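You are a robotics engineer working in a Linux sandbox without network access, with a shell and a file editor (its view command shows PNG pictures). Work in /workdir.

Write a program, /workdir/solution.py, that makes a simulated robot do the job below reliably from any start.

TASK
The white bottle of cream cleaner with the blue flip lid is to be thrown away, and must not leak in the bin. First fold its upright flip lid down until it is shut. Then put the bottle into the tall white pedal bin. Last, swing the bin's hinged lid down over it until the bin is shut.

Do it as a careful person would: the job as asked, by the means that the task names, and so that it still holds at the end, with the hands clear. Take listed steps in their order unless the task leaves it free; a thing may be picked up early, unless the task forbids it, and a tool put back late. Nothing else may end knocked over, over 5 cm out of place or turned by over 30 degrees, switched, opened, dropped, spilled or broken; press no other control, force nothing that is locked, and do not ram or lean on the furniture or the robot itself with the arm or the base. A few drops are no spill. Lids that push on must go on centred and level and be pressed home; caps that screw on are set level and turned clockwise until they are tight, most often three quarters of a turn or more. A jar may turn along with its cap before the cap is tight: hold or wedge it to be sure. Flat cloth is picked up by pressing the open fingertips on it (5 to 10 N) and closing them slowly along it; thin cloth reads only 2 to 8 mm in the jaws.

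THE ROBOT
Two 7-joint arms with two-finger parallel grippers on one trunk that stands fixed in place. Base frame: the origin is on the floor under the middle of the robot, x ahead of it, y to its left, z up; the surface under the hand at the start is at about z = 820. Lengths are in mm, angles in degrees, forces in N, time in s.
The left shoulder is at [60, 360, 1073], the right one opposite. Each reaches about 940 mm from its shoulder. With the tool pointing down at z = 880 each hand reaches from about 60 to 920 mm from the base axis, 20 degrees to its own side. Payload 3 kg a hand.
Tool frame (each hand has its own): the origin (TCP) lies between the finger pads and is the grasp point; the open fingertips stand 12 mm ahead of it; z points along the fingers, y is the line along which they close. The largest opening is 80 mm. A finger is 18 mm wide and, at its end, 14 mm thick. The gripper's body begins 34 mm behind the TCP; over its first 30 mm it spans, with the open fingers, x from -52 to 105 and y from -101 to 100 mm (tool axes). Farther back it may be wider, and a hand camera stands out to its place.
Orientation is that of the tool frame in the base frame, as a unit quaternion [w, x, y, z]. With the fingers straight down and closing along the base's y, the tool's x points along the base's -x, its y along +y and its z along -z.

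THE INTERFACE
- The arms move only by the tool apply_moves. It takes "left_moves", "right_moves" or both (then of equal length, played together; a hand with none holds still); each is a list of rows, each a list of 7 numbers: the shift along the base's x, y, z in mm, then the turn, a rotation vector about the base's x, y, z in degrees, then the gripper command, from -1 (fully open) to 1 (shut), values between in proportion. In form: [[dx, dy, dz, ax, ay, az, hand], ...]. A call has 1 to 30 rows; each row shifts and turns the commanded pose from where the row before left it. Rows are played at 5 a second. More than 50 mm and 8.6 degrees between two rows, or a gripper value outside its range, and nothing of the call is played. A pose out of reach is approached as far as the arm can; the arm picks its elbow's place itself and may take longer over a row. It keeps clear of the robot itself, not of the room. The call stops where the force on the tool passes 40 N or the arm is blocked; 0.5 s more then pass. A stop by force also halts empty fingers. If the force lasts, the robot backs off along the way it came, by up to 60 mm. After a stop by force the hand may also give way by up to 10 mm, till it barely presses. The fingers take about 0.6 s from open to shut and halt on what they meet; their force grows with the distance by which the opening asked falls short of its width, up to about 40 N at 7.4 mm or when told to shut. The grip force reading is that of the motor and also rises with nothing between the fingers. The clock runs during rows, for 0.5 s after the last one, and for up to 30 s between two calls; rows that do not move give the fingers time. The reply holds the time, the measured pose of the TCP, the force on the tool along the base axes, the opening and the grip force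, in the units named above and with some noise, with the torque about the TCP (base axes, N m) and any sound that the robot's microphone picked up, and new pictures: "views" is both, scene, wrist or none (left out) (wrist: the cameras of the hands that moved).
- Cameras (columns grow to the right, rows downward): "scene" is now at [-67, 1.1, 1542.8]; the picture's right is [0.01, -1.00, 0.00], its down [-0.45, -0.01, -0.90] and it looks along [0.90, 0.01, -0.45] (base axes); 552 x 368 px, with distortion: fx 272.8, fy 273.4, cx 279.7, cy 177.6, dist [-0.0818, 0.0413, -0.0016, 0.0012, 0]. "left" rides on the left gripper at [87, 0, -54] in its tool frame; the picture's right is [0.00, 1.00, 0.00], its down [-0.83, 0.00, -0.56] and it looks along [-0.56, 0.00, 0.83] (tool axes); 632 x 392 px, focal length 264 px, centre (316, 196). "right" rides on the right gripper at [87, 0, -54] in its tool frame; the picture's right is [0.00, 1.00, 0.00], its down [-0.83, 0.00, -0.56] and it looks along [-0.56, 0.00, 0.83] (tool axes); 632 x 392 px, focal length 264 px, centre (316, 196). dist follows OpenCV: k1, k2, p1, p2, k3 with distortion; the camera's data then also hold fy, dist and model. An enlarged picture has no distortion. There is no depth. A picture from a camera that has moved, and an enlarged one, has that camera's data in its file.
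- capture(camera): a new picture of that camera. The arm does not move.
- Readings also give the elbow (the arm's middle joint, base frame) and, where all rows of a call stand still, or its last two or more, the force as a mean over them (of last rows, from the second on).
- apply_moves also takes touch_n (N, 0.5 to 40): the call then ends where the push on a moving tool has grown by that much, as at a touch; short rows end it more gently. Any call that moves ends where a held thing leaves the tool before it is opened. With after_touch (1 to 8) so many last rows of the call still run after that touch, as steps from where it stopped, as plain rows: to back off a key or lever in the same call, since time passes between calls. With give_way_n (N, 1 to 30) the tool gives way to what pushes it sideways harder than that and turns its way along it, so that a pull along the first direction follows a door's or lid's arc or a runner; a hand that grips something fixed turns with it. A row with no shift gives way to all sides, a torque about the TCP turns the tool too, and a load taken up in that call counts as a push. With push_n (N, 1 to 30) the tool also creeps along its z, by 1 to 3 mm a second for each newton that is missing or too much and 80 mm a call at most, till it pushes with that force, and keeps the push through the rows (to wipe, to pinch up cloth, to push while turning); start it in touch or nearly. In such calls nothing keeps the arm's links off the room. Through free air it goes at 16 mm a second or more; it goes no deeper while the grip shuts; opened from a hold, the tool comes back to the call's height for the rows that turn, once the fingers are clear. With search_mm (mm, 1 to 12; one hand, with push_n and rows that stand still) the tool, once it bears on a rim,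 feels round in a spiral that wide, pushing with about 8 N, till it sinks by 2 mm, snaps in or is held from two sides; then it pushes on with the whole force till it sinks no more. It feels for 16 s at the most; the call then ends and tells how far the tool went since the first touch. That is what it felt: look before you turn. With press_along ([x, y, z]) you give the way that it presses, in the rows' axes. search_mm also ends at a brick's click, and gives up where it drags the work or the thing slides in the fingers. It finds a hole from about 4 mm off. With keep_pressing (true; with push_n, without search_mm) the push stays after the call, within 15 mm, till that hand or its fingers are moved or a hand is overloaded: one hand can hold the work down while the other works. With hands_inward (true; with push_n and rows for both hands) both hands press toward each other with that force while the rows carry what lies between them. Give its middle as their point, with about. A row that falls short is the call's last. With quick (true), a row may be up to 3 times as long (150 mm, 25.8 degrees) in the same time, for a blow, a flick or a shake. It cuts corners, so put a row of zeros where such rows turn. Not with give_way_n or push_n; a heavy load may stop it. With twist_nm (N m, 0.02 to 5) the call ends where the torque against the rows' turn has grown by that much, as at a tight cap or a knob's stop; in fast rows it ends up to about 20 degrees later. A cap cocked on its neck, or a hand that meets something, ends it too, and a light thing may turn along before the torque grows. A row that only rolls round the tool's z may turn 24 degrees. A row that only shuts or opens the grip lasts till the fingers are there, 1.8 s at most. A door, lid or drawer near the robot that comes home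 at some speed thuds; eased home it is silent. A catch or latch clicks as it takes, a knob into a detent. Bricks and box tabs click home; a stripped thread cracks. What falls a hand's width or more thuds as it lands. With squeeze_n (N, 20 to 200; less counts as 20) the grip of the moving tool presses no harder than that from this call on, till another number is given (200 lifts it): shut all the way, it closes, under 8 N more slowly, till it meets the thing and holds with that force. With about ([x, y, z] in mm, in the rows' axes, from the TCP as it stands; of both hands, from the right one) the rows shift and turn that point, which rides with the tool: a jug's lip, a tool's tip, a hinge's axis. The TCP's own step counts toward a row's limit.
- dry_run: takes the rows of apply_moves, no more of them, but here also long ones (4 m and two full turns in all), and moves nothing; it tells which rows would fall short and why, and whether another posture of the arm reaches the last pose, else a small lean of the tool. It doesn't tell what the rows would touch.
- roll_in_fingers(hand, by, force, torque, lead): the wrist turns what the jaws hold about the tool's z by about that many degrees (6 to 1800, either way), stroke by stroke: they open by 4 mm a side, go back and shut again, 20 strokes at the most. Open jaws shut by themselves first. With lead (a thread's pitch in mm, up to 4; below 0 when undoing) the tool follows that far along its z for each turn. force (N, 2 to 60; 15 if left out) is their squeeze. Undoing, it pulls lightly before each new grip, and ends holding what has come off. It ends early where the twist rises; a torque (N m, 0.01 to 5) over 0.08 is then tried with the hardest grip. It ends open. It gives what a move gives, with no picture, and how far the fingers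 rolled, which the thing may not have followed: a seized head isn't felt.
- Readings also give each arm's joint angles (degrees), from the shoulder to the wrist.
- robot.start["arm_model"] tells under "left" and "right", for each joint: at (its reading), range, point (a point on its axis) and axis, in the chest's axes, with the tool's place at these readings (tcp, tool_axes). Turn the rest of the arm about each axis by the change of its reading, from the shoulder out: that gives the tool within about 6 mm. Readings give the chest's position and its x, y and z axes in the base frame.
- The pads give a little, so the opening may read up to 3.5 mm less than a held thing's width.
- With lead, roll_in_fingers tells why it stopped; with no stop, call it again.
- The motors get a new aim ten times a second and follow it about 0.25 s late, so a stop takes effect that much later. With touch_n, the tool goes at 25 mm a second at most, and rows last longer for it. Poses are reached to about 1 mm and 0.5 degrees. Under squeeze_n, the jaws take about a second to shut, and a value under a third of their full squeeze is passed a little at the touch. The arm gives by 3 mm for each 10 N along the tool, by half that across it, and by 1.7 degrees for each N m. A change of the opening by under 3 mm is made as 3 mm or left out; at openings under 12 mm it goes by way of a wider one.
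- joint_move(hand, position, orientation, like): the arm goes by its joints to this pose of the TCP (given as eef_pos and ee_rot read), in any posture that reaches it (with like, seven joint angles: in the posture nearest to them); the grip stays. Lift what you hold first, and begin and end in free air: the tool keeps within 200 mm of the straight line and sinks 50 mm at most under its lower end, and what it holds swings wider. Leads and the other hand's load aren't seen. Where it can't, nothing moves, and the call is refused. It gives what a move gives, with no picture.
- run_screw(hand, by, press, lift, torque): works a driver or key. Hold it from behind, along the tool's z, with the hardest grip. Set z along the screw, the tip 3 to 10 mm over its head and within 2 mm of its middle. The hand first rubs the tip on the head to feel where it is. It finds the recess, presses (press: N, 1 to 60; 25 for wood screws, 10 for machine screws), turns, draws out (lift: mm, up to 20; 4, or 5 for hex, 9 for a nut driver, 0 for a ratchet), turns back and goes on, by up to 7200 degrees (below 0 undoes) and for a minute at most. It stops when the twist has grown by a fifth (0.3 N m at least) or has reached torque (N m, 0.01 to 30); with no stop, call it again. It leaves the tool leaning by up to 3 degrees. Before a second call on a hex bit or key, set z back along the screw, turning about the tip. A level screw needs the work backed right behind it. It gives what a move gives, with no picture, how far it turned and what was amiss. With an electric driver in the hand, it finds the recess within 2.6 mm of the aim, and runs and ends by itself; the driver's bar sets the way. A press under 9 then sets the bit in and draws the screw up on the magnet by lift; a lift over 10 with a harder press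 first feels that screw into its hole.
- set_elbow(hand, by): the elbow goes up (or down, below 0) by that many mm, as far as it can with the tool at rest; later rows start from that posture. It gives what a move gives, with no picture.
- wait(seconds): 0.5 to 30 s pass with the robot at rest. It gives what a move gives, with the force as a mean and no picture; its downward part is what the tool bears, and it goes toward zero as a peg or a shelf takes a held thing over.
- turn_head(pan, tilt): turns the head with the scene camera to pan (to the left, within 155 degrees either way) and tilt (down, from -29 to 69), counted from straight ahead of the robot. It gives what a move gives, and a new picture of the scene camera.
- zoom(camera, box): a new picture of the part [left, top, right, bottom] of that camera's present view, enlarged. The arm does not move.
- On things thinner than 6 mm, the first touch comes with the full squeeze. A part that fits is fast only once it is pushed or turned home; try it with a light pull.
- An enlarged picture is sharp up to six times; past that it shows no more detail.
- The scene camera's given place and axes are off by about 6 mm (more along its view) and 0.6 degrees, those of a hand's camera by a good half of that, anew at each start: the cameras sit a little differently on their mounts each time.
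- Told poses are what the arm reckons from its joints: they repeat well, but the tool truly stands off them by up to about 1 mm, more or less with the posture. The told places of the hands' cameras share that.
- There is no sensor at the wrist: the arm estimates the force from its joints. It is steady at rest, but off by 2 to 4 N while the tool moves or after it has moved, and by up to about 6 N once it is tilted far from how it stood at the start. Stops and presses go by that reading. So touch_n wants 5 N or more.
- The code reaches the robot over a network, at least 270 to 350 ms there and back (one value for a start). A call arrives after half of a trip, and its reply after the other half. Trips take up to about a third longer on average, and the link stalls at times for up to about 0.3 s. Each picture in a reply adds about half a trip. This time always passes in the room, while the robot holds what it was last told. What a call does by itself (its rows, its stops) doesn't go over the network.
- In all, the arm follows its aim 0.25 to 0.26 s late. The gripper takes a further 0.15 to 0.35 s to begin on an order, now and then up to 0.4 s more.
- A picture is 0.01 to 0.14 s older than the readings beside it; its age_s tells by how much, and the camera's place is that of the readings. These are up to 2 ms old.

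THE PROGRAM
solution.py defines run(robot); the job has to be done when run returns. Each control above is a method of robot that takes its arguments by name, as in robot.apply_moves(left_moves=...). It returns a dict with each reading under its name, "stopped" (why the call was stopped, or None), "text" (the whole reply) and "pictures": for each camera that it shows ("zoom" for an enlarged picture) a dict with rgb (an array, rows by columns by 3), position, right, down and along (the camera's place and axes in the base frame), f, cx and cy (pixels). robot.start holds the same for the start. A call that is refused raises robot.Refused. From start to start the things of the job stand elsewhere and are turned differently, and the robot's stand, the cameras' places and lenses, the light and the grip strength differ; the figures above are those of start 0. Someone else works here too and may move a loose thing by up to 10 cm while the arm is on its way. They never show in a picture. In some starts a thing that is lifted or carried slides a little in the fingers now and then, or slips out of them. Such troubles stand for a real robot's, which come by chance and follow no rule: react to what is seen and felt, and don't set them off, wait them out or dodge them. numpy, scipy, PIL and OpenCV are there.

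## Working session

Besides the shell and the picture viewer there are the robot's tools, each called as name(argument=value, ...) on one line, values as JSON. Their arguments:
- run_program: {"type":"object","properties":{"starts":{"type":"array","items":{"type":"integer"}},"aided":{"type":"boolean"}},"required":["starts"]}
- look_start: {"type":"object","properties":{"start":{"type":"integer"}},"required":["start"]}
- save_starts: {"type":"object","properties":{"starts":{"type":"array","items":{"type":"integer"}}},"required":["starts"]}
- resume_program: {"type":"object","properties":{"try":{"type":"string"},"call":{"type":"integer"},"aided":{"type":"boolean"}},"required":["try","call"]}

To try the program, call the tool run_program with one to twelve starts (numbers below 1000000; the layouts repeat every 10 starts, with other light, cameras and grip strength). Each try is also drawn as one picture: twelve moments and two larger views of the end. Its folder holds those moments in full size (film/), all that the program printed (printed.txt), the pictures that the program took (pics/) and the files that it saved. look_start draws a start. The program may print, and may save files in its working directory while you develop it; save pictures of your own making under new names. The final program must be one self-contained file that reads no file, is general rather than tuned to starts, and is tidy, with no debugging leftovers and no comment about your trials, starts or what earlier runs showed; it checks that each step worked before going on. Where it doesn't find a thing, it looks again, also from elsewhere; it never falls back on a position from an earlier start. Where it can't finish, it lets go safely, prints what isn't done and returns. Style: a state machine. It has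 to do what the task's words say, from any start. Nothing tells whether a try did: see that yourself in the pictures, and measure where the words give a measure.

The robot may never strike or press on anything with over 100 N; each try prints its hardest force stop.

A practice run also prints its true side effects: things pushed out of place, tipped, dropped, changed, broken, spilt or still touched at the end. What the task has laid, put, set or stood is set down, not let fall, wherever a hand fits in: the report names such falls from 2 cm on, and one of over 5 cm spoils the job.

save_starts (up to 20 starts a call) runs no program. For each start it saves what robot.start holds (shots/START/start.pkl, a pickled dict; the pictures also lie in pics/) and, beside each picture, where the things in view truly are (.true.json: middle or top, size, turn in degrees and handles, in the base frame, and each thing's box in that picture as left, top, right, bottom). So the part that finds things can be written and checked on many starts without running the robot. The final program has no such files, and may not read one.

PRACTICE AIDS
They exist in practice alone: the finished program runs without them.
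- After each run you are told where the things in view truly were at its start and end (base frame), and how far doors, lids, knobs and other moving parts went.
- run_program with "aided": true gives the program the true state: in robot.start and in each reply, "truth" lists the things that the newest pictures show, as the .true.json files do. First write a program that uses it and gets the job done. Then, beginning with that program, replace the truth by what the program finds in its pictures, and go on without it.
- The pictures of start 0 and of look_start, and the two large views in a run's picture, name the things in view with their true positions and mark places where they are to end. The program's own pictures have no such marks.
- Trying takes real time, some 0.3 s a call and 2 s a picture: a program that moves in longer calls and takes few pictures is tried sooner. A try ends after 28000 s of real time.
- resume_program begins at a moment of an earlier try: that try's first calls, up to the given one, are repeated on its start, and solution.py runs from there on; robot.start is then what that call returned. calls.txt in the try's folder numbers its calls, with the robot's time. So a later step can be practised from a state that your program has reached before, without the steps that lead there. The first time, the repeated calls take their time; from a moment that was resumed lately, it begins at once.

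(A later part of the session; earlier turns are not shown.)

```bash
cd /workdir/dev; cat p4_job.py; cat d_log.py
```

```text
# ======================================================================================
# The job
# ======================================================================================


class Setback(Exception):
    """A step didn't work. The job gets its hands clear, looks again and goes on."""


class Rig:
    """The robot, with the poses and jaw openings that its hands were last told."""

    def __init__(self, robot):
        self.robot, self.reply = robot, robot.start
        self.chains = {hand: Chain(robot.start, hand) for hand in SIDE}
        self.poses = {hand: self.measured_pose(hand, 0.0) for hand in SIDE}
        self.jaws = {hand: self.read(hand, "grip_width") for hand in SIDE}
        self.head_error = np.zeros(3)
        self.camera_places = {hand: (CAMERA_PLACE, 0.5) for hand in SIDE}
        for hand in SIDE:
            self.view_of(hand, robot.start["pictures"][hand], calibrate=True)

    def read(self, hand, name):
        return np.array(self.reply[f"{hand}_{name}"], float)

    def posture(self, hand):
        return np.radians(self.read(hand, "joint angles"))

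    def tool_axes(self, hand):
        return Rotation.from_quat(np.roll(self.read(hand, "ee_rot"), -1)).as_matrix()

    def measured_pose(self, hand, near_yaw):
        pose = pose_of(self.read(hand, "eef_pos"), self.tool_axes(hand))
        pose[3] = near_yaw + wrap(pose[3] - near_yaw)
        return pose

    def outline(self, hand):
        """A few large spheres round an arm."""
        chain, some = self.chains[hand], [1, 4, 7, 10, 13, 19, 32, 36, 37, 42, 45]
        return np.column_stack([chain.body(self.posture(hand)[None])[0, some], chain.radii[some] + 50.0])

    def view_of(self, camera, picture, calibrate=False):
        """A picture with its camera's place put right."""
        view = View(picture)
        if camera == "scene":
            view.position -= self.head_error
            return view
        tcp, axes, opening = self.read(camera, "eef_pos"), self.tool_axes(camera), self.read(camera, "grip_width")
        if calibrate and opening > OPEN - 5.0:
            fits = self.camera_places[camera], find_camera_place(view, axes, opening)
            self.camera_places[camera] = max(fits, key=lambda fit: fit[1])
        view.position = tcp + axes @ self.camera_places[camera][0]
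        return view

    def look(self, camera):
        return self.view_of(camera, self.robot.capture(camera=camera)["pictures"][camera], calibrate=True)

    def look_around(self):
        """Yields the head's view, and for as long as it is asked, views with the head turned."""
        yield self.look("scene")
        for pan, tilt in ((-25, 38), (25, 38), (0, 55), self.robot.start["head pan, tilt"]):
            self.reply = self.robot.turn_head(pan=pan, tilt=tilt)
            yield self.view_of("scene", self.reply["pictures"]["scene"])

    def zoom(self, view, point, size):
        """An enlarged picture of what lies within size of a point in the head's view."""
        height, width = view.rgb.shape[:2]
        half = np.array([width / height, 1.0]) * np.clip(view.scale(point) * size, height / 12, height / 2)
        middle = np.clip(view.project(point), half, [width, height] - half)
        box = np.concatenate([np.ceil(middle - half), np.floor(middle + half)])
        return self.view_of("scene", self.robot.zoom(camera="scene", box=box.astype(int).tolist())["pictures"]["zoom"])

    def step_through(self, hand, poses, **options):
        """Play one row for each pose. Returns why the arm stopped early, or None."""
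        for first in range(0, len(poses), 30):
            path = np.vstack([self.poses[hand], poses[first:first + 30]])
            axes = pose_axes(path)
            turns = Rotation.from_matrix(axes[1:] @ axes[:-1].swapaxes(1, 2)).as_rotvec(degrees=True)
            grip = np.full(len(turns), np.clip(1.0 - self.jaws[hand] / 40.0, -1.0, 1.0))
            rows = np.column_stack([np.diff(path[:, :3], axis=0), turns, grip])
            self.reply = self.robot.apply_moves(**{f"{hand}_moves": rows.tolist()}, **options)
            measured, self.poses[hand] = self.measured_pose(hand, path[-1, 3]), path[-1]
            if self.reply["stopped"] or "out of reach" in self.reply["text"]:
                self.poses[hand] = measured
                return self.reply["stopped"] or "out of reach"
        return None

    def follow(self, hand, leg, fastest=48.0):
        """Move along a leg of a plan, the slower the less room there is."""
        poses = np.vstack([self.poses[hand], leg.poses[1:]])
        stride = np.minimum(np.maximum(1.4 * ndimage.minimum_filter1d(leg.room, 2), 11.0), fastest)
        angle = length(np.diff(poses[:, 3:], axis=0)) + abs(np.diff(poses[:, 3])) * 0.2
        rows = np.maximum(np.maximum(length(np.diff(poses[:, :3], axis=0)), 3.0 * angle) / stride, angle / 8.0)
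        clock = np.concatenate([[0.0], np.cumsum(rows + 1e-6)])
        ticks = np.linspace(0.0, clock[-1], int(np.ceil(clock[-1])) + 1)[1:]
        return self.step_through(hand, np.column_stack([np.interp(ticks, clock, p) for p in poses.T]))

    def shift(self, hand, offset, stride, **options):
        count = max(1, int(np.ceil(length(offset) / stride)))
        steps = np.outer(np.arange(1, count + 1) / count, offset)
        return self.step_through(hand, shifted(self.poses[hand], steps), **options)

    def set_jaws(self, hand, opening):
        self.jaws[hand] = opening
        self.step_through(hand, self.poses[hand][None])

    def is_holding(self, hand):
        return self.jaws[hand] == SHUT and self.read(hand, "grip_width") > 2.0 * CAP_RADIUS - 8.0


class Job:
    """The state machine. Each state is a method that returns the next state."""

    MAX_STATES = 120
    MAX_SETBACKS = 14

    def __init__(self, robot):
        self.rig, self.rng = Rig(robot), np.random.default_rng(0)
        self.bin = self.bottle = self.counter = self.scene = None
        self.resting = {}
        self.bin_in_scene = self.carry_plan = self.spot = None

    def run(self):
        state, setbacks = self.draw_back, 0
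        for _ in range(self.MAX_STATES):
            try:
                state = state()
            except (Setback, self.rig.robot.Refused) as trouble:
                print(f"Setback in {state.__name__}: {trouble}")
                setbacks += 1
                state = self.get_clear if setbacks < self.MAX_SETBACKS else None
            if state is None:
                break
        self.finish()

    def finish(self):
        steps = {"the flip lid is not shut": self.bottle and self.bottle.flip < FLIP_SHUT,
                 "the bottle is not in the bin": self.bottle and self.bin.holds(self.bottle.foot),
                 "the bin is not shut": self.bin and self.bin.lid == 0.0}
        missing = [step for step, done in steps.items() if not done]
        if missing and self.bin:
            with suppress(Setback, self.rig.robot.Refused):
                self.get_clear()
        print("Not done: " + "; ".join(missing) if missing else "Done.")

    # ---- Getting about ----

    def planner(self, hand):
        """A planner for a hand, which counts on the other one being at rest."""
        return Planner(hand, self.rig.chains[hand], self.rig.posture(hand), self.rig.poses[hand],
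                       Room(self.bin, self.bottle, self.resting[OTHER[hand]]), self.rng)

    def best_hand(self, make_plan, point, good):
        """The plan of the hand that is nearer to a point if it is good, else the better one."""
        plans = []
        for hand in sorted(SIDE, key=lambda hand: length(self.rig.chains[hand].shoulder - point)):
            plans.append(make_plan(self.planner(hand)))
            if plans[-1].rank < good:
                break
        return min(plans, key=lambda plan: plan.rank)

    def play(self, plan, name, **options):
        trouble = self.rig.follow(plan.hand, plan.legs[name], **options)
        if trouble:
            raise Setback(trouble)

    def travel(self, hand, goal, posture=None):
        if length(goal - self.rig.poses[hand]) < 0.5:
            return
        planner = self.planner(hand)
        planner.room.other = self.rig.outline(OTHER[hand])
        for _ in range(3):
            plan = planner.route(goal, self.rig.jaws[hand], posture)
            if plan.feasible:
                return self.play(plan, "route")
        raise Setback(f"no free way for the {hand} hand")

    def rest(self, hand):
        self.travel(hand, rest_pose(hand))
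        self.resting[hand] = self.rig.outline(hand)

    def go_to_start(self, plan):
        if not plan.feasible:
            raise Setback("no hand can reach")
        self.rest(OTHER[plan.hand])
        self.travel(plan.hand, plan.legs["start"].poses[-1], plan.legs["start"].q)

    # ---- Handling the bottle ----

    def look_at_bottle(self, hand):
        """Measure the bottle with the hand's camera. Returns how far it is from where it was thought."""
        fits = standing_bottles(self.rig.look(hand), self.bottle.foot[2])
        if not fits or fits[0][1] < GOOD_MATCH:
            raise Setback("the bottle isn't where it was")
        before, self.bottle = self.bottle, fits[0][0]
        moved = length(self.bottle.foot - before.foot)
        if self.bottle.flip < FLIP_SHUT and moved < 25.0:
            self.bottle.facing = before.facing
        return moved

    def hover_over_bottle(self, plan, make_plan):
        """Go to a plan's start, look at the bottle from there, and plan anew for what is seen."""
        for _ in range(4):
            self.go_to_start(plan)
            moved = self.look_at_bottle(plan.hand)
            plan = make_plan(self.planner(plan.hand), plan.settings)
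            if moved < 25.0 and length(plan.legs["start"].poses[-1] - self.rig.poses[plan.hand]) < 40.0:
                break
        self.go_to_start(plan)
        return plan

    def carry(self, plan, *names):
        """Take the bottle by its cap, carry it along the legs and stand it there, or else put it back."""
        hand, way = plan.hand, Leg.joined([plan.legs[name] for name in names])
        self.play(plan, "reach", fastest=22.0)
        self.rig.set_jaws(hand, SHUT)
        if abs(self.rig.read(hand, "grip_width") - 2.0 * CAP_RADIUS) > 3.0:
            raise Setback("the jaws missed the cap")
        trouble = self.set_down(hand, way)
        if trouble:
            self.set_down(hand, way.back_from(self.rig.poses[hand]))
            raise Setback(trouble)
        self.play(plan, "leave", fastest=30.0)

    def set_down(self, hand, way):
        """Follow a way, feel for the ground at its end and let go. Returns why it was not reached."""
        end = way.poses[-1]
        poses = np.maximum(way.poses, [-np.inf, -np.inf, end[2] + 10.0, -np.inf, -np.inf, -np.inf])
        trouble = self.rig.follow(hand, replace(way, poses=poses))
        for _ in range(3):
            rest = end[:3] - self.rig.poses[hand][:3]
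            if not self.rig.is_holding(hand):
                raise Setback("the bottle slipped out")
            if length(rest[:2]) > 15.0 or rest[2] < -100.0:
                return trouble
            self.rig.shift(hand, (rest[2] - 6.0) * UP, 2.5, touch_n=6.0)
            if self.rig.is_holding(hand) and self.rig.poses[hand][2] < end[2] + 35.0:
                return self.rig.set_jaws(hand, OPEN)
        return "something is in the way"

    # ---- The states ----

    def draw_back(self):
        """Both hands come back from the counter, out of the head camera's sight."""
        for hand in SIDE:
            start, self.rig.jaws[hand] = self.rig.poses[hand], OPEN
            count = int(length(rest_pose(hand) - start) / 45.0) + 1
            self.rig.step_through(hand, np.linspace(start, rest_pose(hand), count + 1)[1:])
            self.resting[hand] = self.rig.outline(hand)
        return self.find_bin

    def find_bin(self):
        for view in self.rig.look_around():
            if self.bin and fit_lid(view, self.bin) == 0.0:
                self.bin.lid = 0.0
                return None
            foot = find_open_bin(view)
            if foot is not None:
                view = self.rig.zoom(view, foot + 400.0 * UP, 260.0)
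                foot, contrast = fit_rim(view, foot, 25.0, 70.0)
                if contrast > 0.12:
                    break
        else:
            raise Setback("no open bin is in sight")
        self.bin = Bin(foot, fit_hinge(view, foot, LID_OPEN), LID_OPEN)
        self.bin.lid = fit_lid(view, self.bin)
        self.bin_in_scene, self.bin.foot = foot, np.append(foot[:2], COUNTER_Z)
        return self.look_into_bin

    def look_into_bin(self):
        """Measure the bin from above, and see whether the bottle is in it."""
        plan = self.best_hand(Planner.view_of_bin, self.bin.foot, 25.0)
        self.go_to_start(plan)
        view = self.rig.look(plan.hand)
        foot, contrast = fit_rim(view, self.bin.foot, 50.0, 30.0)
        if contrast < 0.25:
            raise Setback("the bin isn't where it was")
        self.bin = Bin(foot, fit_hinge(view, foot, self.bin.lid), self.bin.lid)
        if abs(foot[2] - COUNTER_Z) < 5.0:
            self.bin.foot = np.append(foot[:2], COUNTER_Z)
        if self.bin_in_scene is not None and length(self.bin_in_scene - foot) < 40.0:
            self.rig.head_error += self.bin_in_scene - self.bin.foot
        self.bin_in_scene = None
        for bottle, match in standing_bottles(view, self.bin.foot[2] + BIN_FLOOR):
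            if match > GOOD_MATCH and self.bin.holds(bottle.foot):
                self.bottle = bottle
                return self.shut_bin if bottle.flip < FLIP_SHUT else self.fold_flip_lid
        self.rest(plan.hand)
        return self.find_bottle

    def find_bottle(self):
        for view in self.rig.look_around():
            for guess, _ in standing_bottles(view, self.bin.foot[2])[:3]:
                bottle, match = fit_cap(self.rig.zoom(view, guess.cap, 120.0), guess)
                if match > GOOD_MATCH:
                    self.bottle, self.scene, self.counter = bottle, view, Counter(view, bottle)
                    return self.choose_hand if bottle.flip < FLIP_SHUT else self.fold_flip_lid
        raise Setback("the bottle is not in sight")

    def fold_flip_lid(self):
        plan = self.best_hand(lambda planner: planner.fold(self.bottle), self.bottle.foot, 20.0)
        plan = self.hover_over_bottle(plan, lambda planner, guess: planner.fold(self.bottle, guess))
        hand, shut = plan.hand, plan.legs["press"].poses[-1]
        self.rig.set_jaws(hand, SHUT)
        self.play(plan, "reach", fastest=22.0)
        self.play(plan, "sweep", fastest=7.0)
        self.rig.shift(hand, shut[:3] - 4.0 * UP - self.rig.poses[hand][:3], 1.5, touch_n=12.0)
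        home = "click" in self.rig.reply["text"] or self.rig.read(hand, "eef_pos")[2] < shut[2] + 1.0
        self.play(plan, "leave", fastest=30.0)
        self.rig.set_jaws(hand, OPEN)
        self.look_at_bottle(hand)
        if not home or self.bottle.flip > FLIP_SHUT:
            self.bottle.flip = max(self.bottle.flip, FLIP_SHUT)
            raise Setback("the flip lid didn't catch")
        return self.look_into_bin if self.bin.holds(self.bottle.foot) else self.choose_hand

    def choose_hand(self):
        """Find a hand that can take the bottle into the bin, if need be from another spot."""
        self.carry_plan = direct = self.best_hand(lambda planner: planner.carry(self.bottle), self.bottle.foot, 22.0)
        if direct.rank < 30.0:
            return self.put_in_bin
        moved = self.best_hand(lambda planner: planner.carry(self.bottle, self.counter), self.bin.foot, 22.0)
        if moved.rank + 10.0 > direct.rank:
            return self.put_in_bin
        self.carry_plan, self.spot = moved, self.bottle.foot + np.append(moved.settings[:2], 0.0)
        return self.move_bottle

    def move_bottle(self):
        plan = self.best_hand(lambda planner: planner.move_over(self.bottle, self.spot), self.bottle.foot, 20.0)
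        plan = self.hover_over_bottle(plan, lambda planner, guess: planner.move_over(self.bottle, self.spot, guess))
        self.carry(plan, "lift", "lower")
        self.bottle = replace(self.bottle, foot=self.spot, facing=self.bottle.facing + plan.settings[2])
        self.look_at_bottle(plan.hand)
        self.carry_plan = self.planner(self.carry_plan.hand).carry(self.bottle, guess=self.carry_plan.settings)
        return self.put_in_bin

    def put_in_bin(self):
        plan = self.hover_over_bottle(
            self.carry_plan, lambda planner, guess: planner.carry(self.bottle, guess=guess, rounds=4))
        if self.bottle.flip > FLIP_SHUT:
            return self.fold_flip_lid
        if not bin_has_stayed(self.scene, self.rig.look("scene"), self.bin):
            raise Setback("the bin has been moved")
        self.carry(plan, "lift", "over", "lower")
        self.bottle.foot = self.bin.foot + BIN_FLOOR * UP
        return self.look_into_bin

    def shut_bin(self):
        plan = self.best_hand(Planner.shut_bin, self.bin.pivot, 14.0)
        self.rig.jaws[plan.hand] = TAB_GAP
        self.go_to_start(plan)
        self.play(plan, "reach")
        self.play(plan, "swing", fastest=18.0)
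        self.play(plan, "settle", fastest=3.0)
        self.play(plan, "leave")
        self.bin.lid = 0.0
        self.rig.jaws[plan.hand] = OPEN
        self.rest(plan.hand)
        self.bin.lid = LID_OPEN
        return self.find_bin

    def get_clear(self):
        """Let go, draw the hands away from whatever they are at and bring them to rest."""
        for hand in SIDE if self.bin else ():
            pose = self.rig.poses[hand]
            if self.rig.jaws[hand] == SHUT:
                self.rig.set_jaws(hand, OPEN)
            height = pose[2] - self.bin.foot[2] - BIN_RIM
            if self.bin.holds(pose[:3]) and height < 70.0:
                self.rig.shift(hand, (70.0 - height) * UP, 14.0)
            elif height < -80.0 or self.rig.jaws[hand] == TAB_GAP:
                self.rig.shift(hand, -80.0 * pose_axes(pose)[:, 2], 20.0)
            self.rig.jaws[hand] = OPEN
            self.rest(hand)
        return self.find_bin


def run(robot):
    Job(robot).run()

# ---- dev: logging ----
import builtins, pickle, time, traceback
np.set_printoptions(precision=1,suppress=True,linewidth=200)
def print(*a):
    with open('log.txt','a') as f: builtins.print(*a,file=f)
TRUTH={}; SHOTS=[]; STATE=['']
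def true_bin():
    B=TRUTH['pedal bin']; L=TRUTH['pedal bin lid']
    return Bin(np.array(B['centre'][:2]+[820.]),float(bearing(np.cross(L['axis'],UP))),L['now'])
def true_bottle():
    b=TRUTH['cream cleaner']; f=TRUTH['cream cleaner flip lid']
    return Bottle(np.array(b['centre'][:2]+[b['foot_top_z'][0]]),float(bearing(np.cross(UP,f['axis']))),f['now'])
class Spy:
    def __init__(s,r): s.r=r; s.start=r.start; s.Refused=r.Refused; s.n=0; s.last=r.start; s.note(r.start); s.prev=None
    def note(s,o):
        for t in o.get('truth') or []: TRUTH[t['name']]=t
    def __getattr__(s,name):
        def call(**k):
            o=getattr(s.r,name)(**k); s.n+=1; s.note(o)
            if 'left_eef_pos' in o: s.last=o
            for cam,p in (o.get('pictures') or {}).items():
                SHOTS.append(dict(state=STATE[0],call=s.n,cam=k.get('camera',cam),zoom=cam=='zoom',pic=p,truth={n:t for n,t in TRUTH.items() if 'cream' in n or 'pedal' in n},fresh=[t['name'] for t in o.get('truth') or []],
                    read={n:v for n,v in s.last.items() if n.startswith(('left_','right_'))}))
            extra=[l for l in o['text'].split('\n') if l.startswith('heard') or 'reach' in l or 'slid' in l]
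            if name=='apply_moves':
                h='left' if 'left_moves' in k else 'right'
                print(f"  #{s.n} [{o['t']:.1f}] {h} {len(k[h+'_moves'])}r p",np.array(o[h+'_eef_pos']),'F',o[h+'_wrist_force'],'w',o[h+'_grip_width'],o[h+'_grasp_force'],'q',np.round(o[h+'_joint angles']).astype(int).tolist(),(o['stopped'] or '')[:80],*[e[:150] for e in extra])
            else: print(f"  #{s.n} {name}",k,*extra)
            if 'cream cleaner' in TRUTH and 'pedal bin lid' in TRUTH and 'cream cleaner flip lid' in TRUTH:
                b=TRUTH['cream cleaner']; now=f"bottle {b['centre']} tilt {b['tilt']} flip {TRUTH['cream cleaner flip lid']['now']} bin {TRUTH['pedal bin']['centre'][:2]} {TRUTH['pedal bin']['yaw']} lid {TRUTH['pedal bin lid']['now']}"
                if now!=s.prev: print('        TRUTH',now); s.prev=now
            return o
        return call
def _wrap_plan(name):
    f=getattr(Planner,name)
    def g(self,*a,**k):
        t=time.process_time(); p=f(self,*a,**k)
        if name!='route' or p.settings is not None: print(f"    plan {name} {p.hand} cost {p.cost:.1f} fault {p.fault:.1f} t {time.process_time()-t:.1f}",' '.join(f'{n}:{l.room.min():.0f}' for n,l in p.legs.items()),'' if name=='route' else np.round(p.settings).astype(int).tolist(), 'q',np.round(np.degrees(list(p.legs.values())[0].q)).astype(int).tolist())
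        return p
    setattr(Planner,name,g)
for _n in [n for n in vars(Planner) if not n.startswith('_') and n not in ('search','outward','take')]: _wrap_plan(_n)
def _wrap_state(name):
    f=getattr(Job,name)
    def g(self):
        STATE[0]=name; print('STATE',name); return f(self)
    g.__name__=name; setattr(Job,name,g)
_names=list(vars(Job))
for _n in _names[_names.index('draw_back'):]:
    if callable(getattr(Job,_n)) and not _n.startswith('_'): _wrap_state(_n)
_run=run
def run(robot):
    try: _run(Spy(robot))
    except Exception: print(traceback.format_exc()); raise
    finally: pickle.dump(SHOTS,open('shots.pkl','wb'))
```

```bash
cd /workdir/dev; cat p2_vision.py; cat vlib.py; cat /workdir/res.py
```

```text
# ======================================================================================
# Vision
# ======================================================================================

CAMERA_PLACE = np.array([87.0, 0.0, -54.0])
CAMERA_VIEW = np.array([-0.56, 0.0, 0.83])
GOOD_MATCH = 0.84
FLIP_SHUT = 20.0


class View:
    """A picture and its camera. shade is the logarithm of the brightness, blue the blueness."""

    def __init__(self, picture):
        self.rgb, self.position = np.asarray(picture["rgb"]), np.array(picture["position"], float)
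        self.axes = np.array([picture[axis] for axis in ("right", "down", "along")], float).T
        self.focus = np.array([picture["f"], picture.get("fy") or picture["f"]], float)
        self.middle = np.array([picture["cx"], picture["cy"]], float)
        self.lens = np.array(picture["dist"] if picture.get("dist") is not None else np.zeros(5), float)
        grey = cv2.cvtColor(self.rgb, cv2.COLOR_RGB2GRAY).astype(np.float32)
        self.shade = np.log(cv2.GaussianBlur(grey, (0, 0), 0.6) + 12.0)
        white = np.median(self.rgb[(grey >= np.median(grey)) & (grey < 240.0)], axis=0) + 1.0
        balanced = self.rgb * (white.mean() / white)
        red, _, blue = cv2.split(cv2.GaussianBlur(balanced.astype(np.float32), (0, 0), 0.6))
        excess, window = blue - red, np.ones((5, 5))
        hue = (excess / (blue + red + 12.0) - 0.12) / 0.12
        unblurred = (excess / (abs(cv2.dilate(excess, window)) + 1.0) - 0.45) / 0.25
        self.blue = np.clip(np.minimum(hue, cv2.morphologyEx(unblurred, cv2.MORPH_CLOSE, window)), -1.0, 1.0)

    def scale(self, points):
        """Pixels per mm at the points."""
        return self.focus[0] / np.maximum((points - self.position) @ self.axes[:, 2], 1.0)

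    def project(self, points):
        local = (points - self.position) @ self.axes
        x, y = np.moveaxis(np.clip(local[..., :2] / np.maximum(local[..., 2:], 1.0), -3.0, 3.0), -1, 0)
        k1, k2, p1, p2, _ = self.lens
        r2 = x * x + y * y
        gain = 1.0 + k1 * r2 + k2 * r2 * r2
        bent = [x * gain + 2 * p1 * x * y + p2 * (r2 + 2 * x * x),
                y * gain + 2 * p2 * x * y + p1 * (r2 + 2 * y * y)]
        return np.stack(bent, axis=-1) * self.focus + self.middle

    def rays(self, pixels):
        pixels = np.asarray(pixels, float)
        flat = cv2.undistortPoints(((pixels - self.middle) / self.focus).reshape(-1, 1, 2), np.eye(3), self.lens)
        return unit(np.column_stack([flat[:, 0], np.ones(len(flat))]) @ self.axes.T).reshape(pixels.shape[:-1] + (3,))

    def on_level(self, pixels, z):
        """Where the pixels' rays meet a level plane."""
        rays = self.rays(pixels)
        return self.position + rays * (z - self.position[2]) / np.minimum(rays[..., 2:], -1e-3)

    def sample(self, points, image=None):
        """An image's values where the points appear, NaN outside the picture."""
        pixels = np.moveaxis(self.project(points) - 0.5, -1, 0)[::-1]
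        return ndimage.map_coordinates(self.shade if image is None else image, pixels, order=1, cval=np.nan)

    def contrast(self, bright, dark, softness=0.6):
        """Near 1 where a bright point is much brighter than its dark one, near -1 if it is darker."""
        return np.nan_to_num(np.tanh((self.sample(bright) - self.sample(dark)) / softness))


def grid(*ticks):
    return np.stack(np.meshgrid(*ticks, indexing="ij"), axis=-1).reshape(-1, len(ticks))


def climb(score, start, reach, step, rounds=4):
    """The best settings and their score: on a grid round a start, then on ever finer ones."""
    best, reach, step = (np.array(v, float) for v in (start, reach, step))
    counts = np.ceil(reach / step)
    for _ in range(rounds + 1):
        tries = best + step * grid(*(np.arange(-n, n + 1) for n in counts))
        scores = np.concatenate([score(tries[i:i + 2000]) for i in range(0, len(tries), 2000)])
        best, step, counts = tries[scores.argmax()], step / 2, np.minimum(counts, 2)
    return best, scores.max()


def find_camera_place(view, axes, opening):
    """Where a hand's camera sits in the tool frame, and how sure that is, from the black finger pads."""
    points, normals = [], []
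    for start, end, normal, count in (((9.4, 8.5, 9.2), (9.4, 8.5, -4.6), (0, 1, 0), 10),
                                      ((9.4, 8.4, -4.6), (-9.3, 8.4, -4.6), (0, 1, 0), 10),
                                      ((9.4, 8.5, 9.2), (9.4, 2.0, 9.2), (0, 0, 1), 5),
                                      ((-9.3, 8.4, -4.6), (-9.3, 3.0, -4.6), (-1, 0, 0), 5)):
        line = np.linspace(start, end, count + 2)[1:-1] + [0.0, opening / 2, 0.0]
        for mirror in ([1, 1, 1], [1, -1, 1]):
            points.append(line * mirror)
            normals.append(np.tile(normal, (count, 1)) * mirror)
    points, normals = np.vstack(points), np.vstack(normals) @ axes.T

    def score(width, softness):
        def of(places):
            seen = view.position + (points - places[:, None]) @ axes.T
            return view.contrast(seen + width * normals, seen - width * normals, softness).mean(axis=1)
        return of

    place, _ = climb(score(1.5, 0.4), CAMERA_PLACE, [13.0, 10.0, 15.0], [1.3] * 3, rounds=0)
    return climb(score(0.6, 0.8), place, [3.0] * 3, [0.6] * 3, rounds=2)


# ---- The bin ----

RING_RADIUS, RING_HEIGHT = 118.6, 347.0


def mouth_contrast(view, feet):
    """How much darker than its white wall the opening of a bin at each place would be."""
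    mouth = np.vstack([heading(np.arange(0.0, 360.0, a)) * r for a, r in ((120, 30), (45, 65), (22.5, 92))])
    inside = view.sample(feet[:, None] + mouth + BIN_RIM * UP)
    sides, heights = grid([-50.0, -25.0, 0.0, 25.0, 50.0], [70.0, 150.0, 230.0, 300.0]).T
    front = heading(bearing(view.position - feet)[:, None] + sides) * BIN_RADIUS
    wall = view.sample(feet[:, None] + front + np.outer(heights, UP))
    return np.percentile(wall, 20, axis=1) - np.percentile(inside, 85, axis=1)


def find_open_bin(view):
    """The foot of a tall white can with a dark opening, roughly, or None."""
    feet = grid(np.arange(250.0, 1100.0, 14.0), np.arange(-650.0, 650.0, 10.0), [COUNTER_Z])
    score = np.nan_to_num(mouth_contrast(view, feet))
    if score.max() < 0.6:
        return None
    good = (score > 0.85 * score.max()) & (length(feet - feet[score.argmax()]) < 80.0)
    return feet[good].mean(axis=0)


def ring_contrast(view, feet, angles, width):
    """How well the thin bright ring on a bin's rim shows at each bearing."""
    out, middle = heading(angles), feet[..., None, :] + RING_HEIGHT * UP
    ring, inner, outer = (view.sample(middle + (RING_RADIUS + k * width) * out) for k in (0, -1, 1))
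    return np.nan_to_num(np.tanh((ring - inner) / 2.0) + np.tanh((ring - outer) / 2.0))


def fit_rim(view, foot, reach, depth):
    """The bin's foot from its ring, searched across the line of sight and along it, and the ring's contrast."""
    sight = unit(foot + RING_HEIGHT * UP - view.position)
    across = unit(np.cross(sight, view.axes[:, 1]))
    axes = np.array([across, np.cross(sight, across), sight])
    dark = np.vstack([heading(np.arange(0.0, 360.0, 20.0)) * r + BIN_RIM * UP for r in (95.0, 107.0)])

    def rough(shifts):
        feet = foot + shifts @ axes
        inside = np.nan_to_num(view.sample(feet[:, None] + dark), nan=5.0).mean(axis=1)
        return ring_contrast(view, feet, np.arange(0.0, 360.0, 10.0), 6.0).mean(axis=1) - 0.2 * inside

    def fine(shifts):
        return ring_contrast(view, foot + shifts @ axes, np.arange(0.0, 360.0, 3.0), 3.0).mean(axis=1)

    stride = 0.018 * length(foot + RING_HEIGHT * UP - view.position)
    shift, _ = climb(rough, np.zeros(3), [reach, reach, depth], [2.0, 2.0, stride], rounds=1)
    shift, quality = climb(fine, shift, [2.0, 2.0, stride], [0.7, 0.7, stride / 3], rounds=3)
    return foot + shift @ axes, quality


def lid_outline(view, bin_):
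    """How well the round edge of the bin's lid shows."""
    points = bin_.on_lid(LID_RADIUS * (heading(np.arange(-150.0, 151.0, 10.0)) + [1.0, 0.0, 0.0]))
    aside = 4.0 * unit(np.cross(np.gradient(points, axis=0), points - view.position))
    return abs(view.contrast(points + aside, points - aside, 0.2)).mean()


def fit_hinge(view, foot, lid):
    """The hinge's bearing, from the gap that its block makes in the ring and from the lid's edge."""
    spread = np.outer([1.0, -1.0], [1.0, 2.5, 4.0, 7.0, 10.0, 14.0]).ravel()

    def score(hinges):
        ends = hinges + 16.5 * np.sign(spread)
        beside, within = (foot + RING_HEIGHT * UP + RING_RADIUS * heading(ends + k * spread) for k in (1, -1))
        outlines = [lid_outline(view, Bin(foot, hinge, lid)) for hinge in hinges[:, 0]]
        return view.contrast(beside, within).mean(axis=1) + 0.5 * np.array(outlines)

    return climb(score, [0.0], [180.0], [2.0], rounds=2)[0][0]


def fit_lid(view, bin_):
    """How far the lid is open. Left to itself it either stands near its stop or lies on the rim."""
    angles = np.arange(LID_OPEN, 60.0, -4.0)
    outlines = [lid_outline(view, replace(bin_, lid=lid)) for lid in angles]
    covered = mouth_contrast(view, bin_.foot[None])[0] < 0.1
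    if covered and lid_outline(view, replace(bin_, lid=0.0)) > max(0.35, *outlines):
        return 0.0
    return angles[np.argmax(outlines - 0.02 * (LID_OPEN - angles).clip(0.0, 8.0))]


def bin_has_stayed(before, now, bin_):
    """Whether the bin's rim or its foot shows where it did. An arm may hide one of them."""
    round_it = BIN_RADIUS * heading(bearing(now.position - bin_.foot) + np.arange(-90.0, 91.0, 15.0))
    for heights in ((-5.0, 50.0), (BIN_RIM - 25.0, BIN_RIM + 25.0)):
        pixels = now.project(np.vstack([bin_.foot + round_it + z * UP for z in heights]))
        (left, top), (right, bottom) = np.maximum(pixels.min(axis=0), 8).astype(int), pixels.max(axis=0).astype(int)
        scores = cv2.matchTemplate(now.shade[top - 8:bottom + 8, left - 8:right + 8],
                                   before.shade[top:bottom, left:right], cv2.TM_CCOEFF_NORMED)
        _, score, _, place = cv2.minMaxLoc(scores)
        if score > 0.6 and length(np.array(place) - 8.0) < 1.5:
            return True
    return False


# ---- The bottle ----


class CapPatch:
    """The blue of a view round a point, redrawn at 1 px a mm square to the line of sight."""

    HALF = 80

    def __init__(self, view, centre):
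        self.eye, self.range = view.position, length(centre - view.position)
        sight = unit(centre - view.position)
        across = unit(np.cross(view.axes[:, 1], sight))
        self.axes = np.array([across, np.cross(sight, across), sight]).T
        ticks = np.arange(-self.HALF, self.HALF + 1.0)
        points = centre + grid(ticks, ticks)[:, ::-1] @ self.axes[:, :2].T
        self.blue = np.nan_to_num(view.sample(points, view.blue)).reshape(len(ticks), -1)

    def draw(self, bottle):
        canvas = np.zeros(self.blue.shape, np.uint8)
        for part in bottle.blue_parts():
            local = (part - self.eye) @ self.axes
            pixels = local[:, :2] * self.range / local[:, 2:] + self.HALF
            cv2.fillConvexPoly(canvas, cv2.convexHull(np.round(16 * pixels).astype(np.int32)), 255, cv2.LINE_AA, 4)
        return canvas.astype(np.float32) / 255.0

    def covered(self, bottle):
        """Blue area less other area under the cap's silhouette."""
        return float(np.vdot(self.draw(bottle), self.blue))

    def slide(self, bottle):
        """The bottle moved, at its height, to where its silhouette covers most blue."""
        left, top, width, height = cv2.boundingRect((shape := self.draw(bottle)).astype(np.uint8))
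        if width == 0:
            return 0.0, bottle
        scores = cv2.matchTemplate(self.blue, shape[top:top + height, left:left + width], cv2.TM_CCORR)
        _, score, _, (x, y) = cv2.minMaxLoc(scores)
        ray = bottle.cap - self.eye + self.axes[:, :2] @ [x - left, y - top]
        cap = self.eye + ray * (bottle.cap - self.eye)[2] / min(ray[2], -1.0)
        return score, replace(bottle, foot=bottle.foot + cap - bottle.cap)

    def match(self, bottle):
        """From 0 to 1: how well the silhouette agrees with the blue in and next to it."""
        shape, blue = self.draw(bottle) > 0.5, self.blue > 0.0
        near = cv2.dilate(shape.astype(np.uint8), np.ones((17, 17))) > 0
        return (shape & blue).sum() / max((shape | blue & near).sum(), 1)


def fit_cap(view, guess):
    """The standing bottle whose cap and flip lid best explain the blue near a guess, and the match."""
    patch = CapPatch(view, guess.cap)
    shapes = [replace(guess, facing=facing, flip=flip) for facing in np.arange(0.0, 360.0, 20.0)
              for flip in (0.0, 25.0, 60.0, 100.0, 140.0)]
    ranked = sorted(map(patch.slide, shapes), key=lambda pair: -pair[0])[:12]
    ranked = sorted((patch.slide(bottle) for _, bottle in ranked), key=lambda pair: -pair[0])[:3]
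    patch = CapPatch(view, ranked[0][1].cap)

    def bottle_of(x, y, facing, flip):
        return Bottle(np.array([x, y, guess.foot[2]]), facing, float(np.clip(flip, 0.0, 150.0)))

    fits = []
    for _, bottle in ranked:
        start = np.array([*bottle.foot[:2], bottle.facing, bottle.flip])
        fits.append(optimize.minimize(
            lambda settings: -patch.covered(bottle_of(*settings)), start, method="Nelder-Mead",
            options=dict(initial_simplex=start + np.vstack([np.zeros(4), np.diag([2.0, 2.0, 10.0, 12.0])]),
                         xatol=0.3, fatol=1.0, maxfev=200)))
    bottle = bottle_of(*min(fits, key=lambda fit: fit.fun).x)
    return bottle, patch.match(bottle)


def blue_spots(view, level):
    """Where blue spots of about a cap's size would lie at a height."""
    strong = (view.blue > 0.8).astype(np.uint8)
    _, labels, stats, middles = cv2.connectedComponentsWithStats(cv2.dilate(strong, np.ones((3, 3))))
    places = view.on_level(middles[1:] + 0.5, level)
    areas = np.bincount(labels[strong > 0], minlength=len(stats))[1:] / view.scale(places) ** 2
    near = (places[:, 0] > 150.0) & (places[:, 0] < 1150.0) & (abs(places[:, 1]) < 750.0)
    return places[near & (areas > 150.0) & (areas < 9000.0)]


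def standing_bottles(view, ground):
    """(bottle, match) for each blue spot taken as a cap above the ground, the best first."""
    fits = [fit_cap(view, Bottle(spot - CAP_TOP * UP, 0.0, 0.0)) for spot in blue_spots(view, ground + CAP_TOP)]
    return sorted(fits, key=lambda fit: -fit[1])


class Counter:
    """A map of how far each spot of the counter is from things and from the counter's edge."""

    CELL, HALF = 4.0, 110

    def __init__(self, view, bottle):
        self.corner = bottle.foot - self.CELL * self.HALF * np.array([1.0, 1.0, 0.0])
        ticks = self.CELL * np.arange(2 * self.HALF + 1)
        points = (self.corner + grid(ticks, ticks, [0.0])).reshape(len(ticks), -1, 3)
        smooth = cv2.GaussianBlur(view.shade, (0, 0), 0.7)
        slope = np.hypot(cv2.Sobel(smooth, -1, 1, 0), cv2.Sobel(smooth, -1, 0, 1)) / 8.0
        shade, edges = view.sample(points, smooth), ~(view.sample(points, slope) < 0.04)

        away = unit((bottle.foot - view.position) * [1.0, 1.0, 0.0])
        behind, aside = (points - bottle.foot) @ away, abs((points - bottle.foot) @ np.cross(UP, away))
        dark = shade < np.nanpercentile(shade[np.hypot(behind, aside) < 150.0], 70) - 0.6
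        blocked = (edges & (np.hypot(behind - 30.0, aside) > 100.0)) | (dark & ((aside > 55.0) | (behind < -45.0)))
        labels, _ = ndimage.label(blocked)
        blocked &= np.bincount(labels.ravel())[labels] > 12
        self.room = self.CELL * ndimage.distance_transform_edt(~np.pad(blocked[1:-1, 1:-1], 1, constant_values=True))

    def room_at(self, points):
        cells = np.moveaxis((points - self.corner)[..., :2] / self.CELL, -1, 0)
        return ndimage.map_coordinates(self.room, cells, order=1)

    def shortfall(self, start, spots):
        """By how much the room falls short for sliding the bottle to each spot and standing it there."""
        way = start + np.linspace(0.0, 1.0, 17)[:, None, None] * (spots - start)
        room = self.room_at(way)
        return np.maximum(np.minimum(room[0] - 6.0, 42.0) - room, 0.0).max(axis=0) + np.maximum(52.0 - room[-1], 0.0)
import sys,time,pickle,json,glob,builtins
exec(open('/workdir/dev/p1_base.py').read())
import os
if os.path.exists('/workdir/dev/p2_vision.py'): exec(open('/workdir/dev/p2_vision.py').read())
np.set_printoptions(precision=1,suppress=True,linewidth=190)
def tbin(T):
    B=T['pedal bin']; L=T['pedal bin lid']
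    return Bin(np.array(B['centre'][:2]+[820.]),float(bearing(np.cross(L['axis'],UP))),L['now'])
def tbot(T):
    b=T['cream cleaner']; f=T['cream cleaner flip lid']
    return Bottle(np.array(b['centre'][:2]+[b['foot_top_z'][0]]),float(bearing(np.cross(UP,f['axis']))),f['now'])
def shots(pattern='01[34]',**k):
    out=[]
    for f in sorted(glob.glob(f'/workdir/runs/{pattern}*/shots.pkl')):
        for s in pickle.load(open(f,'rb')):
            s['run']=f.split('/')[-2]
            if all((s[a] in b) if isinstance(b,(tuple,list)) else s[a]==b for a,b in k.items()): out.append(s)
    return out
def starts():
    out=[]
    for s in sorted(int(d) for d in os.listdir('/workdir/shots')):
        d=pickle.load(open(f'/workdir/shots/{s}/start.pkl','rb'))
        T={t['name']:t for t in json.load(open(f'/workdir/shots/{s}/pics/000_scene.true.json'))['things']}
        out.append(dict(pic=d['pictures']['scene'],truth=T,run=f's{s}',call=0,state='start',zoom=False,cam='scene'))
    return out
def sheet(ims,cols,w=None,names=None):
    ims=[np.ascontiguousarray(i if i.ndim==3 else np.dstack([i]*3)).astype('u1') for i in ims]
    if w: ims=[cv2.resize(i,(w,int(i.shape[0]*w/i.shape[1])),interpolation=cv2.INTER_AREA if w<i.shape[1] else cv2.INTER_CUBIC) for i in ims]
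    H=max(i.shape[0] for i in ims); W=max(i.shape[1] for i in ims); M=np.zeros((H*((len(ims)+cols-1)//cols),W*cols,3),'u1')
    for k,i in enumerate(ims):
        if names: cv2.putText(i,str(names[k]),(3,12),0,.42,(255,255,0))
        M[k//cols*H:k//cols*H+i.shape[0],k%cols*W:k%cols*W+i.shape[1]]=i
    cv2.imwrite('/workdir/m.png',M[...,::-1])
def nm(s): return f"{s['run']}#{s['call']}"
def wview(s,place=None):
    h=s['cam']; rd=s['read']; v=View(s['pic'])
    v.tcp=np.array(rd[h+'_eef_pos']); v.R=Rotation.from_quat(np.roll(rd[h+'_ee_rot'],-1)).as_matrix()
    if place is None: place=find_camera_place(v,v.R,rd[h+'_grip_width'])[0]
    v.place=place
    if place is not None: v.position=v.tcp+v.R@place
    return v
def rect(v,pts): return np.nan_to_num(np.dstack([v.sample(pts,v.rgb[...,c].astype(float)) for c in range(3)]))
import sys,glob,re
for d in sorted(glob.glob(f'/workdir/runs/{sys.argv[1]}*')):
    print('==',d.split('/')[-1]); L=open(d+'/log.txt').read().split('\n'); out=[]
    for l in L:
        if l.startswith('STATE'): out.append('|'+l[6:])
        elif 'TRUTH' in l and '-t' in sys.argv: out.append('\n   '+l.strip()[6:]+'\n')
        elif 'Setback' in l or 'Error' in l or 'NOTE' in l or 'not done' in l.lower(): out.append('\n  !!'+l[:200]+'\n')
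        elif 'heard' in l: out.append(l.split()[0]+':'+l.split('heard:')[1].strip()[:20])
        elif re.match(r'\s+plan (carry|shut|fold|move)',l) and '-p' in sys.argv: out.append('\n'+l[:l.index('[')]+'\n')
    print(' '.join(out).replace('\n \n','\n'))
```

```bash
cd /workdir; ls runs | tail -20; ls runs/017_start23 runs/017_start23/film; sed -n '/STATE shut_bin/,$p' runs/017_start23/log.txt | cut -c1-260
```

```text
008_start9
009_start3
010_start3
011_start15
011_start5
012_start5
013_start0
013_start3
014_start1
014_start2
014_start4
014_start5
014_start6
014_start7
014_start8
014_start9
015_start4
016_start6
017_start20
017_start23
runs/017_start23:
calls.txt
film
film.png
log.txt
pics
printed.txt
shots.pkl
solution.py

runs/017_start23/film:
00_0s.png
01_12s.png
02_25s.png
03_38s.png
04_52s.png
05_75s.png
06_88s.png
07_109s.png
08_124s.png
09_133s.png
10_172s.png
11_173s.png
STATE shut_bin
    plan shut_bin left cost 21.0 fault 0.0 t 1.8 start:23 reach:12 swing:7 settle:6 leave:22 [0, 53, -19, -13, 90, 32, -7] q [-8, 4, 3, 69, 51, 87, 91]
    plan shut_bin right cost 10.8 fault 0.0 t 1.9 start:25 reach:8 swing:8 settle:7 leave:26 [1, 83, -9, -17, 73, 12, -1] q [2, 19, 38, 72, 64, 44, 89]
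  #34 [75.0] left 7r p [ 300.3  428.7 1299.5] F [0.1, 0.8, -2.1] w 79.9 0.0 q [-4, -51, -6, 127, -5, 104, -9] 
  #35 [80.2] right 18r p [ 646.1  108.6 1448. ] F [-3.6, 0.9, 0.4] w 38.2 0.1 q [6, 18, 32, 71, 67, 46, 89] 
  #36 [81.7] right 3r p [ 645.9  162.7 1442. ] F [-2.7, 1.1, 0.6] w 38.2 0.0 q [14, 25, 31, 63, 59, 41, 93] 
  #37 [88.5] right 30r p [ 378.7  171.2 1283.4] F [-3.4, 0.8, 1.8] w 38.2 0.0 q [9, -18, 44, 121, 109, 30, 4] 
  #38 [90.5] right 6r p [ 357.2  171.9 1214.8] F [-4.4, 0.7, 1.2] w 38.2 0.0 q [7, -18, 51, 126, 127, 26, -24] 
  #39 [94.0] right 13r p [ 353.9  172.1 1177. ] F [-2.2, 0.5, 1.1] w 38.2 0.2 q [3, -16, 56, 128, 138, 26, -41] 
  #40 [95.2] right 2r p [ 302.5  134.4 1176.3] F [-4.8, 1.5, 1.3] w 38.2 0.0 q [12, -30, 50, 139, 140, 29, -34] 
  #41 [98.7] right 13r p [ 297.9 -429.7 1299.8] F [-0.2, -0.3, -0.1] w 79.9 0.0 q [7, -53, -11, 127, -9, 105, -2] 
STATE find_bin
  #42 capture {'camera': 'scene'}
  #43 zoom {'camera': 'scene', 'box': [87, 48, 438, 281]}
STATE look_into_bin
    plan view_of_bin left cost 10.2 fault 0.0 t 0.1 start:65 [-1, 0, 15, 235] q [2, -4, 16, 85, 6, 113, 18]
  #44 [102.2] left 7r p [ 494.3  187.7 1311.7] F [-2.4, 1.4, -1.7] w 79.9 0.0 q [3, -3, 16, 84, 6, 113, 19] 
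  #45 capture {'camera': 'left'}
STATE shut_bin
    plan shut_bin left cost 21.0 fault 0.0 t 1.7 start:24 reach:12 swing:6 settle:7 leave:22 [0, 52, -20, -11, 89, 32, -6] q [-8, 4, 4, 68, 49, 87, 93]
    plan shut_bin right cost 13.3 fault 0.0 t 1.4 start:29 reach:12 swing:11 settle:7 leave:8 [-1, -50, -32, -4, 3, 4, -1] q [32, 25, 9, 46, 11, 57, -33]
  #46 [108.9] left 7r p [ 300.4  429.1 1300.3] F [-1.6, -0.5, 1.3] w 79.9 0.0 q [-4, -51, -6, 127, -5, 104, -9] 
  #47 [113.5] right 15r p [ 647.7  120.9 1478.1] F [-1.8, -0.9, 0.4] w 38.4 0.1 q [30, 24, 12, 47, 9, 56, -32] 
  #48 [114.9] right 2r p [ 645.7  162.6 1443.2] F [-2.1, 0.7, 0.4] w 38.4 0.0 q [33, 27, 12, 50, 6, 50, -30] 
  #49 [120.7] right 24r p [ 357.4  187.8 1213.9] F [1.1, -2.4, 0.8] w 38.4 0.0 q [46, 2, 32, 115, -89, 74, 28] 
        TRUTH bottle [494.0, 201.0, 947.0] tilt 0 flip -0.0 bin [500.0, 190.0] -90.0 lid 89.9
  #50 [124.2] right 13r p [ 354.9  189.  1176. ] F [0.3, -3.3, 0.9] w 38.4 0.0 q [49, 9, 33, 115, -94, 85, 34] 
  #51 [126.6] right 4r p [ 275.1  191.4 1176.2] F [1.0, -2.1, 0.8] w 38.4 0.1 q [54, 8, 37, 116, -89, 93, 35] 
    plan route right cost 2.7 fault 0.0 t 1.3 route:15  q [30, -57, -20, 126, -18, 109, 12]
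  #52 [133.1] right 22r p [ 299.4 -429.8 1300.4] F [0.2, -0.6, 0.8] w 79.9 0.1 q [33, -59, -21, 126, -19, 110, 15] 
STATE find_bin
  #53 capture {'camera': 'scene'}
  #54 zoom {'camera': 'scene', 'box': [86, 48, 436, 280]}
STATE look_into_bin
    plan view_of_bin left cost 10.2 fault 0.0 t 0.1 start:65 [-1, -1, 15, 235] q [2, -4, 15, 85, 7, 113, 18]
  #55 [137.5] left 7r p [ 491.4  192.6 1312.5] F [-0.7, -0.4, -0.9] w 79.9 0.1 q [3, -4, 15, 86, 7, 113, 18] 
  #56 capture {'camera': 'left'}
STATE shut_bin
    plan shut_bin left cost 20.9 fault 0.0 t 2.4 start:24 reach:12 swing:7 settle:6 leave:22 [0, 53, -19, -15, 90, 32, -7] q [-8, 4, 4, 69, 51, 88, 88]
    plan shut_bin right cost 10.7 fault 0.0 t 2.4 start:25 reach:8 swing:7 settle:7 leave:26 [0, 82, -9, -12, 75, 14, -1] q [44, 17, -18, 69, 83, 55, 91]
  #57 [146.2] left 7r p [ 299.   430.5 1299.4] F [-0.9, -0.4, 1.1] w 79.9 0.0 q [-4, -51, -6, 127, -5, 104, -9] 
  #58 [150.7] right 18r p [ 648.7  108.8 1447.6] F [-3.2, 0.8, 0.8] w 37.9 0.0 q [40, 17, -12, 69, 80, 55, 92] 
  #59 [152.1] right 3r p [ 648.5  162.2 1441. ] F [-3.3, -2.5, 3.6] w 37.9 0.0 q [45, 24, -16, 60, 81, 52, 95] 
        TRUTH bottle [506.0, 208.0, 947.0] tilt 0 flip -0.0 bin [513.0, 198.0] -83.0 lid 86.5
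  #60 [158.9] right 30r p [ 391.7  169.4 1306. ] F [-2.9, 1.6, 1.5] w 37.9 0.0 q [58, -12, 0, 118, 96, 24, 12]  heard: thud
        TRUTH bottle [511.0, 211.0, 947.0] tilt 0 flip -0.0 bin [519.0, 201.0] -79.0 lid -0.0
  #61 [161.6] right 9r p [ 359.7  171.1 1213.4] F [-4.0, 0.8, 0.9] w 37.9 0.2 q [57, -10, 5, 124, 123, 18, -31] 
  #62 [165.0] right 13r p [ 357.1  171.5 1175.3] F [-2.7, 1.2, 1.6] w 37.9 0.1 q [55, -8, 7, 126, 135, 18, -50] 
  #63 [166.3] right 2r p [ 307.   132.5 1175.3] F [-3.7, 1.2, 1.0] w 37.9 0.0 q [60, -18, 6, 135, 141, 17, -54] 
    plan route right cost 2.3 fault 0.0 t 1.3 route:50  q [29, -57, -20, 126, -18, 109, 12]
  #64 [171.9] right 13r p [ 301.4 -429.1 1299.9] F [-0.7, -1.2, 0.0] w 79.7 0.1 q [24, -56, -18, 126, -16, 107, 9] 
STATE find_bin
  #65 capture {'camera': 'scene'}
Done.
```

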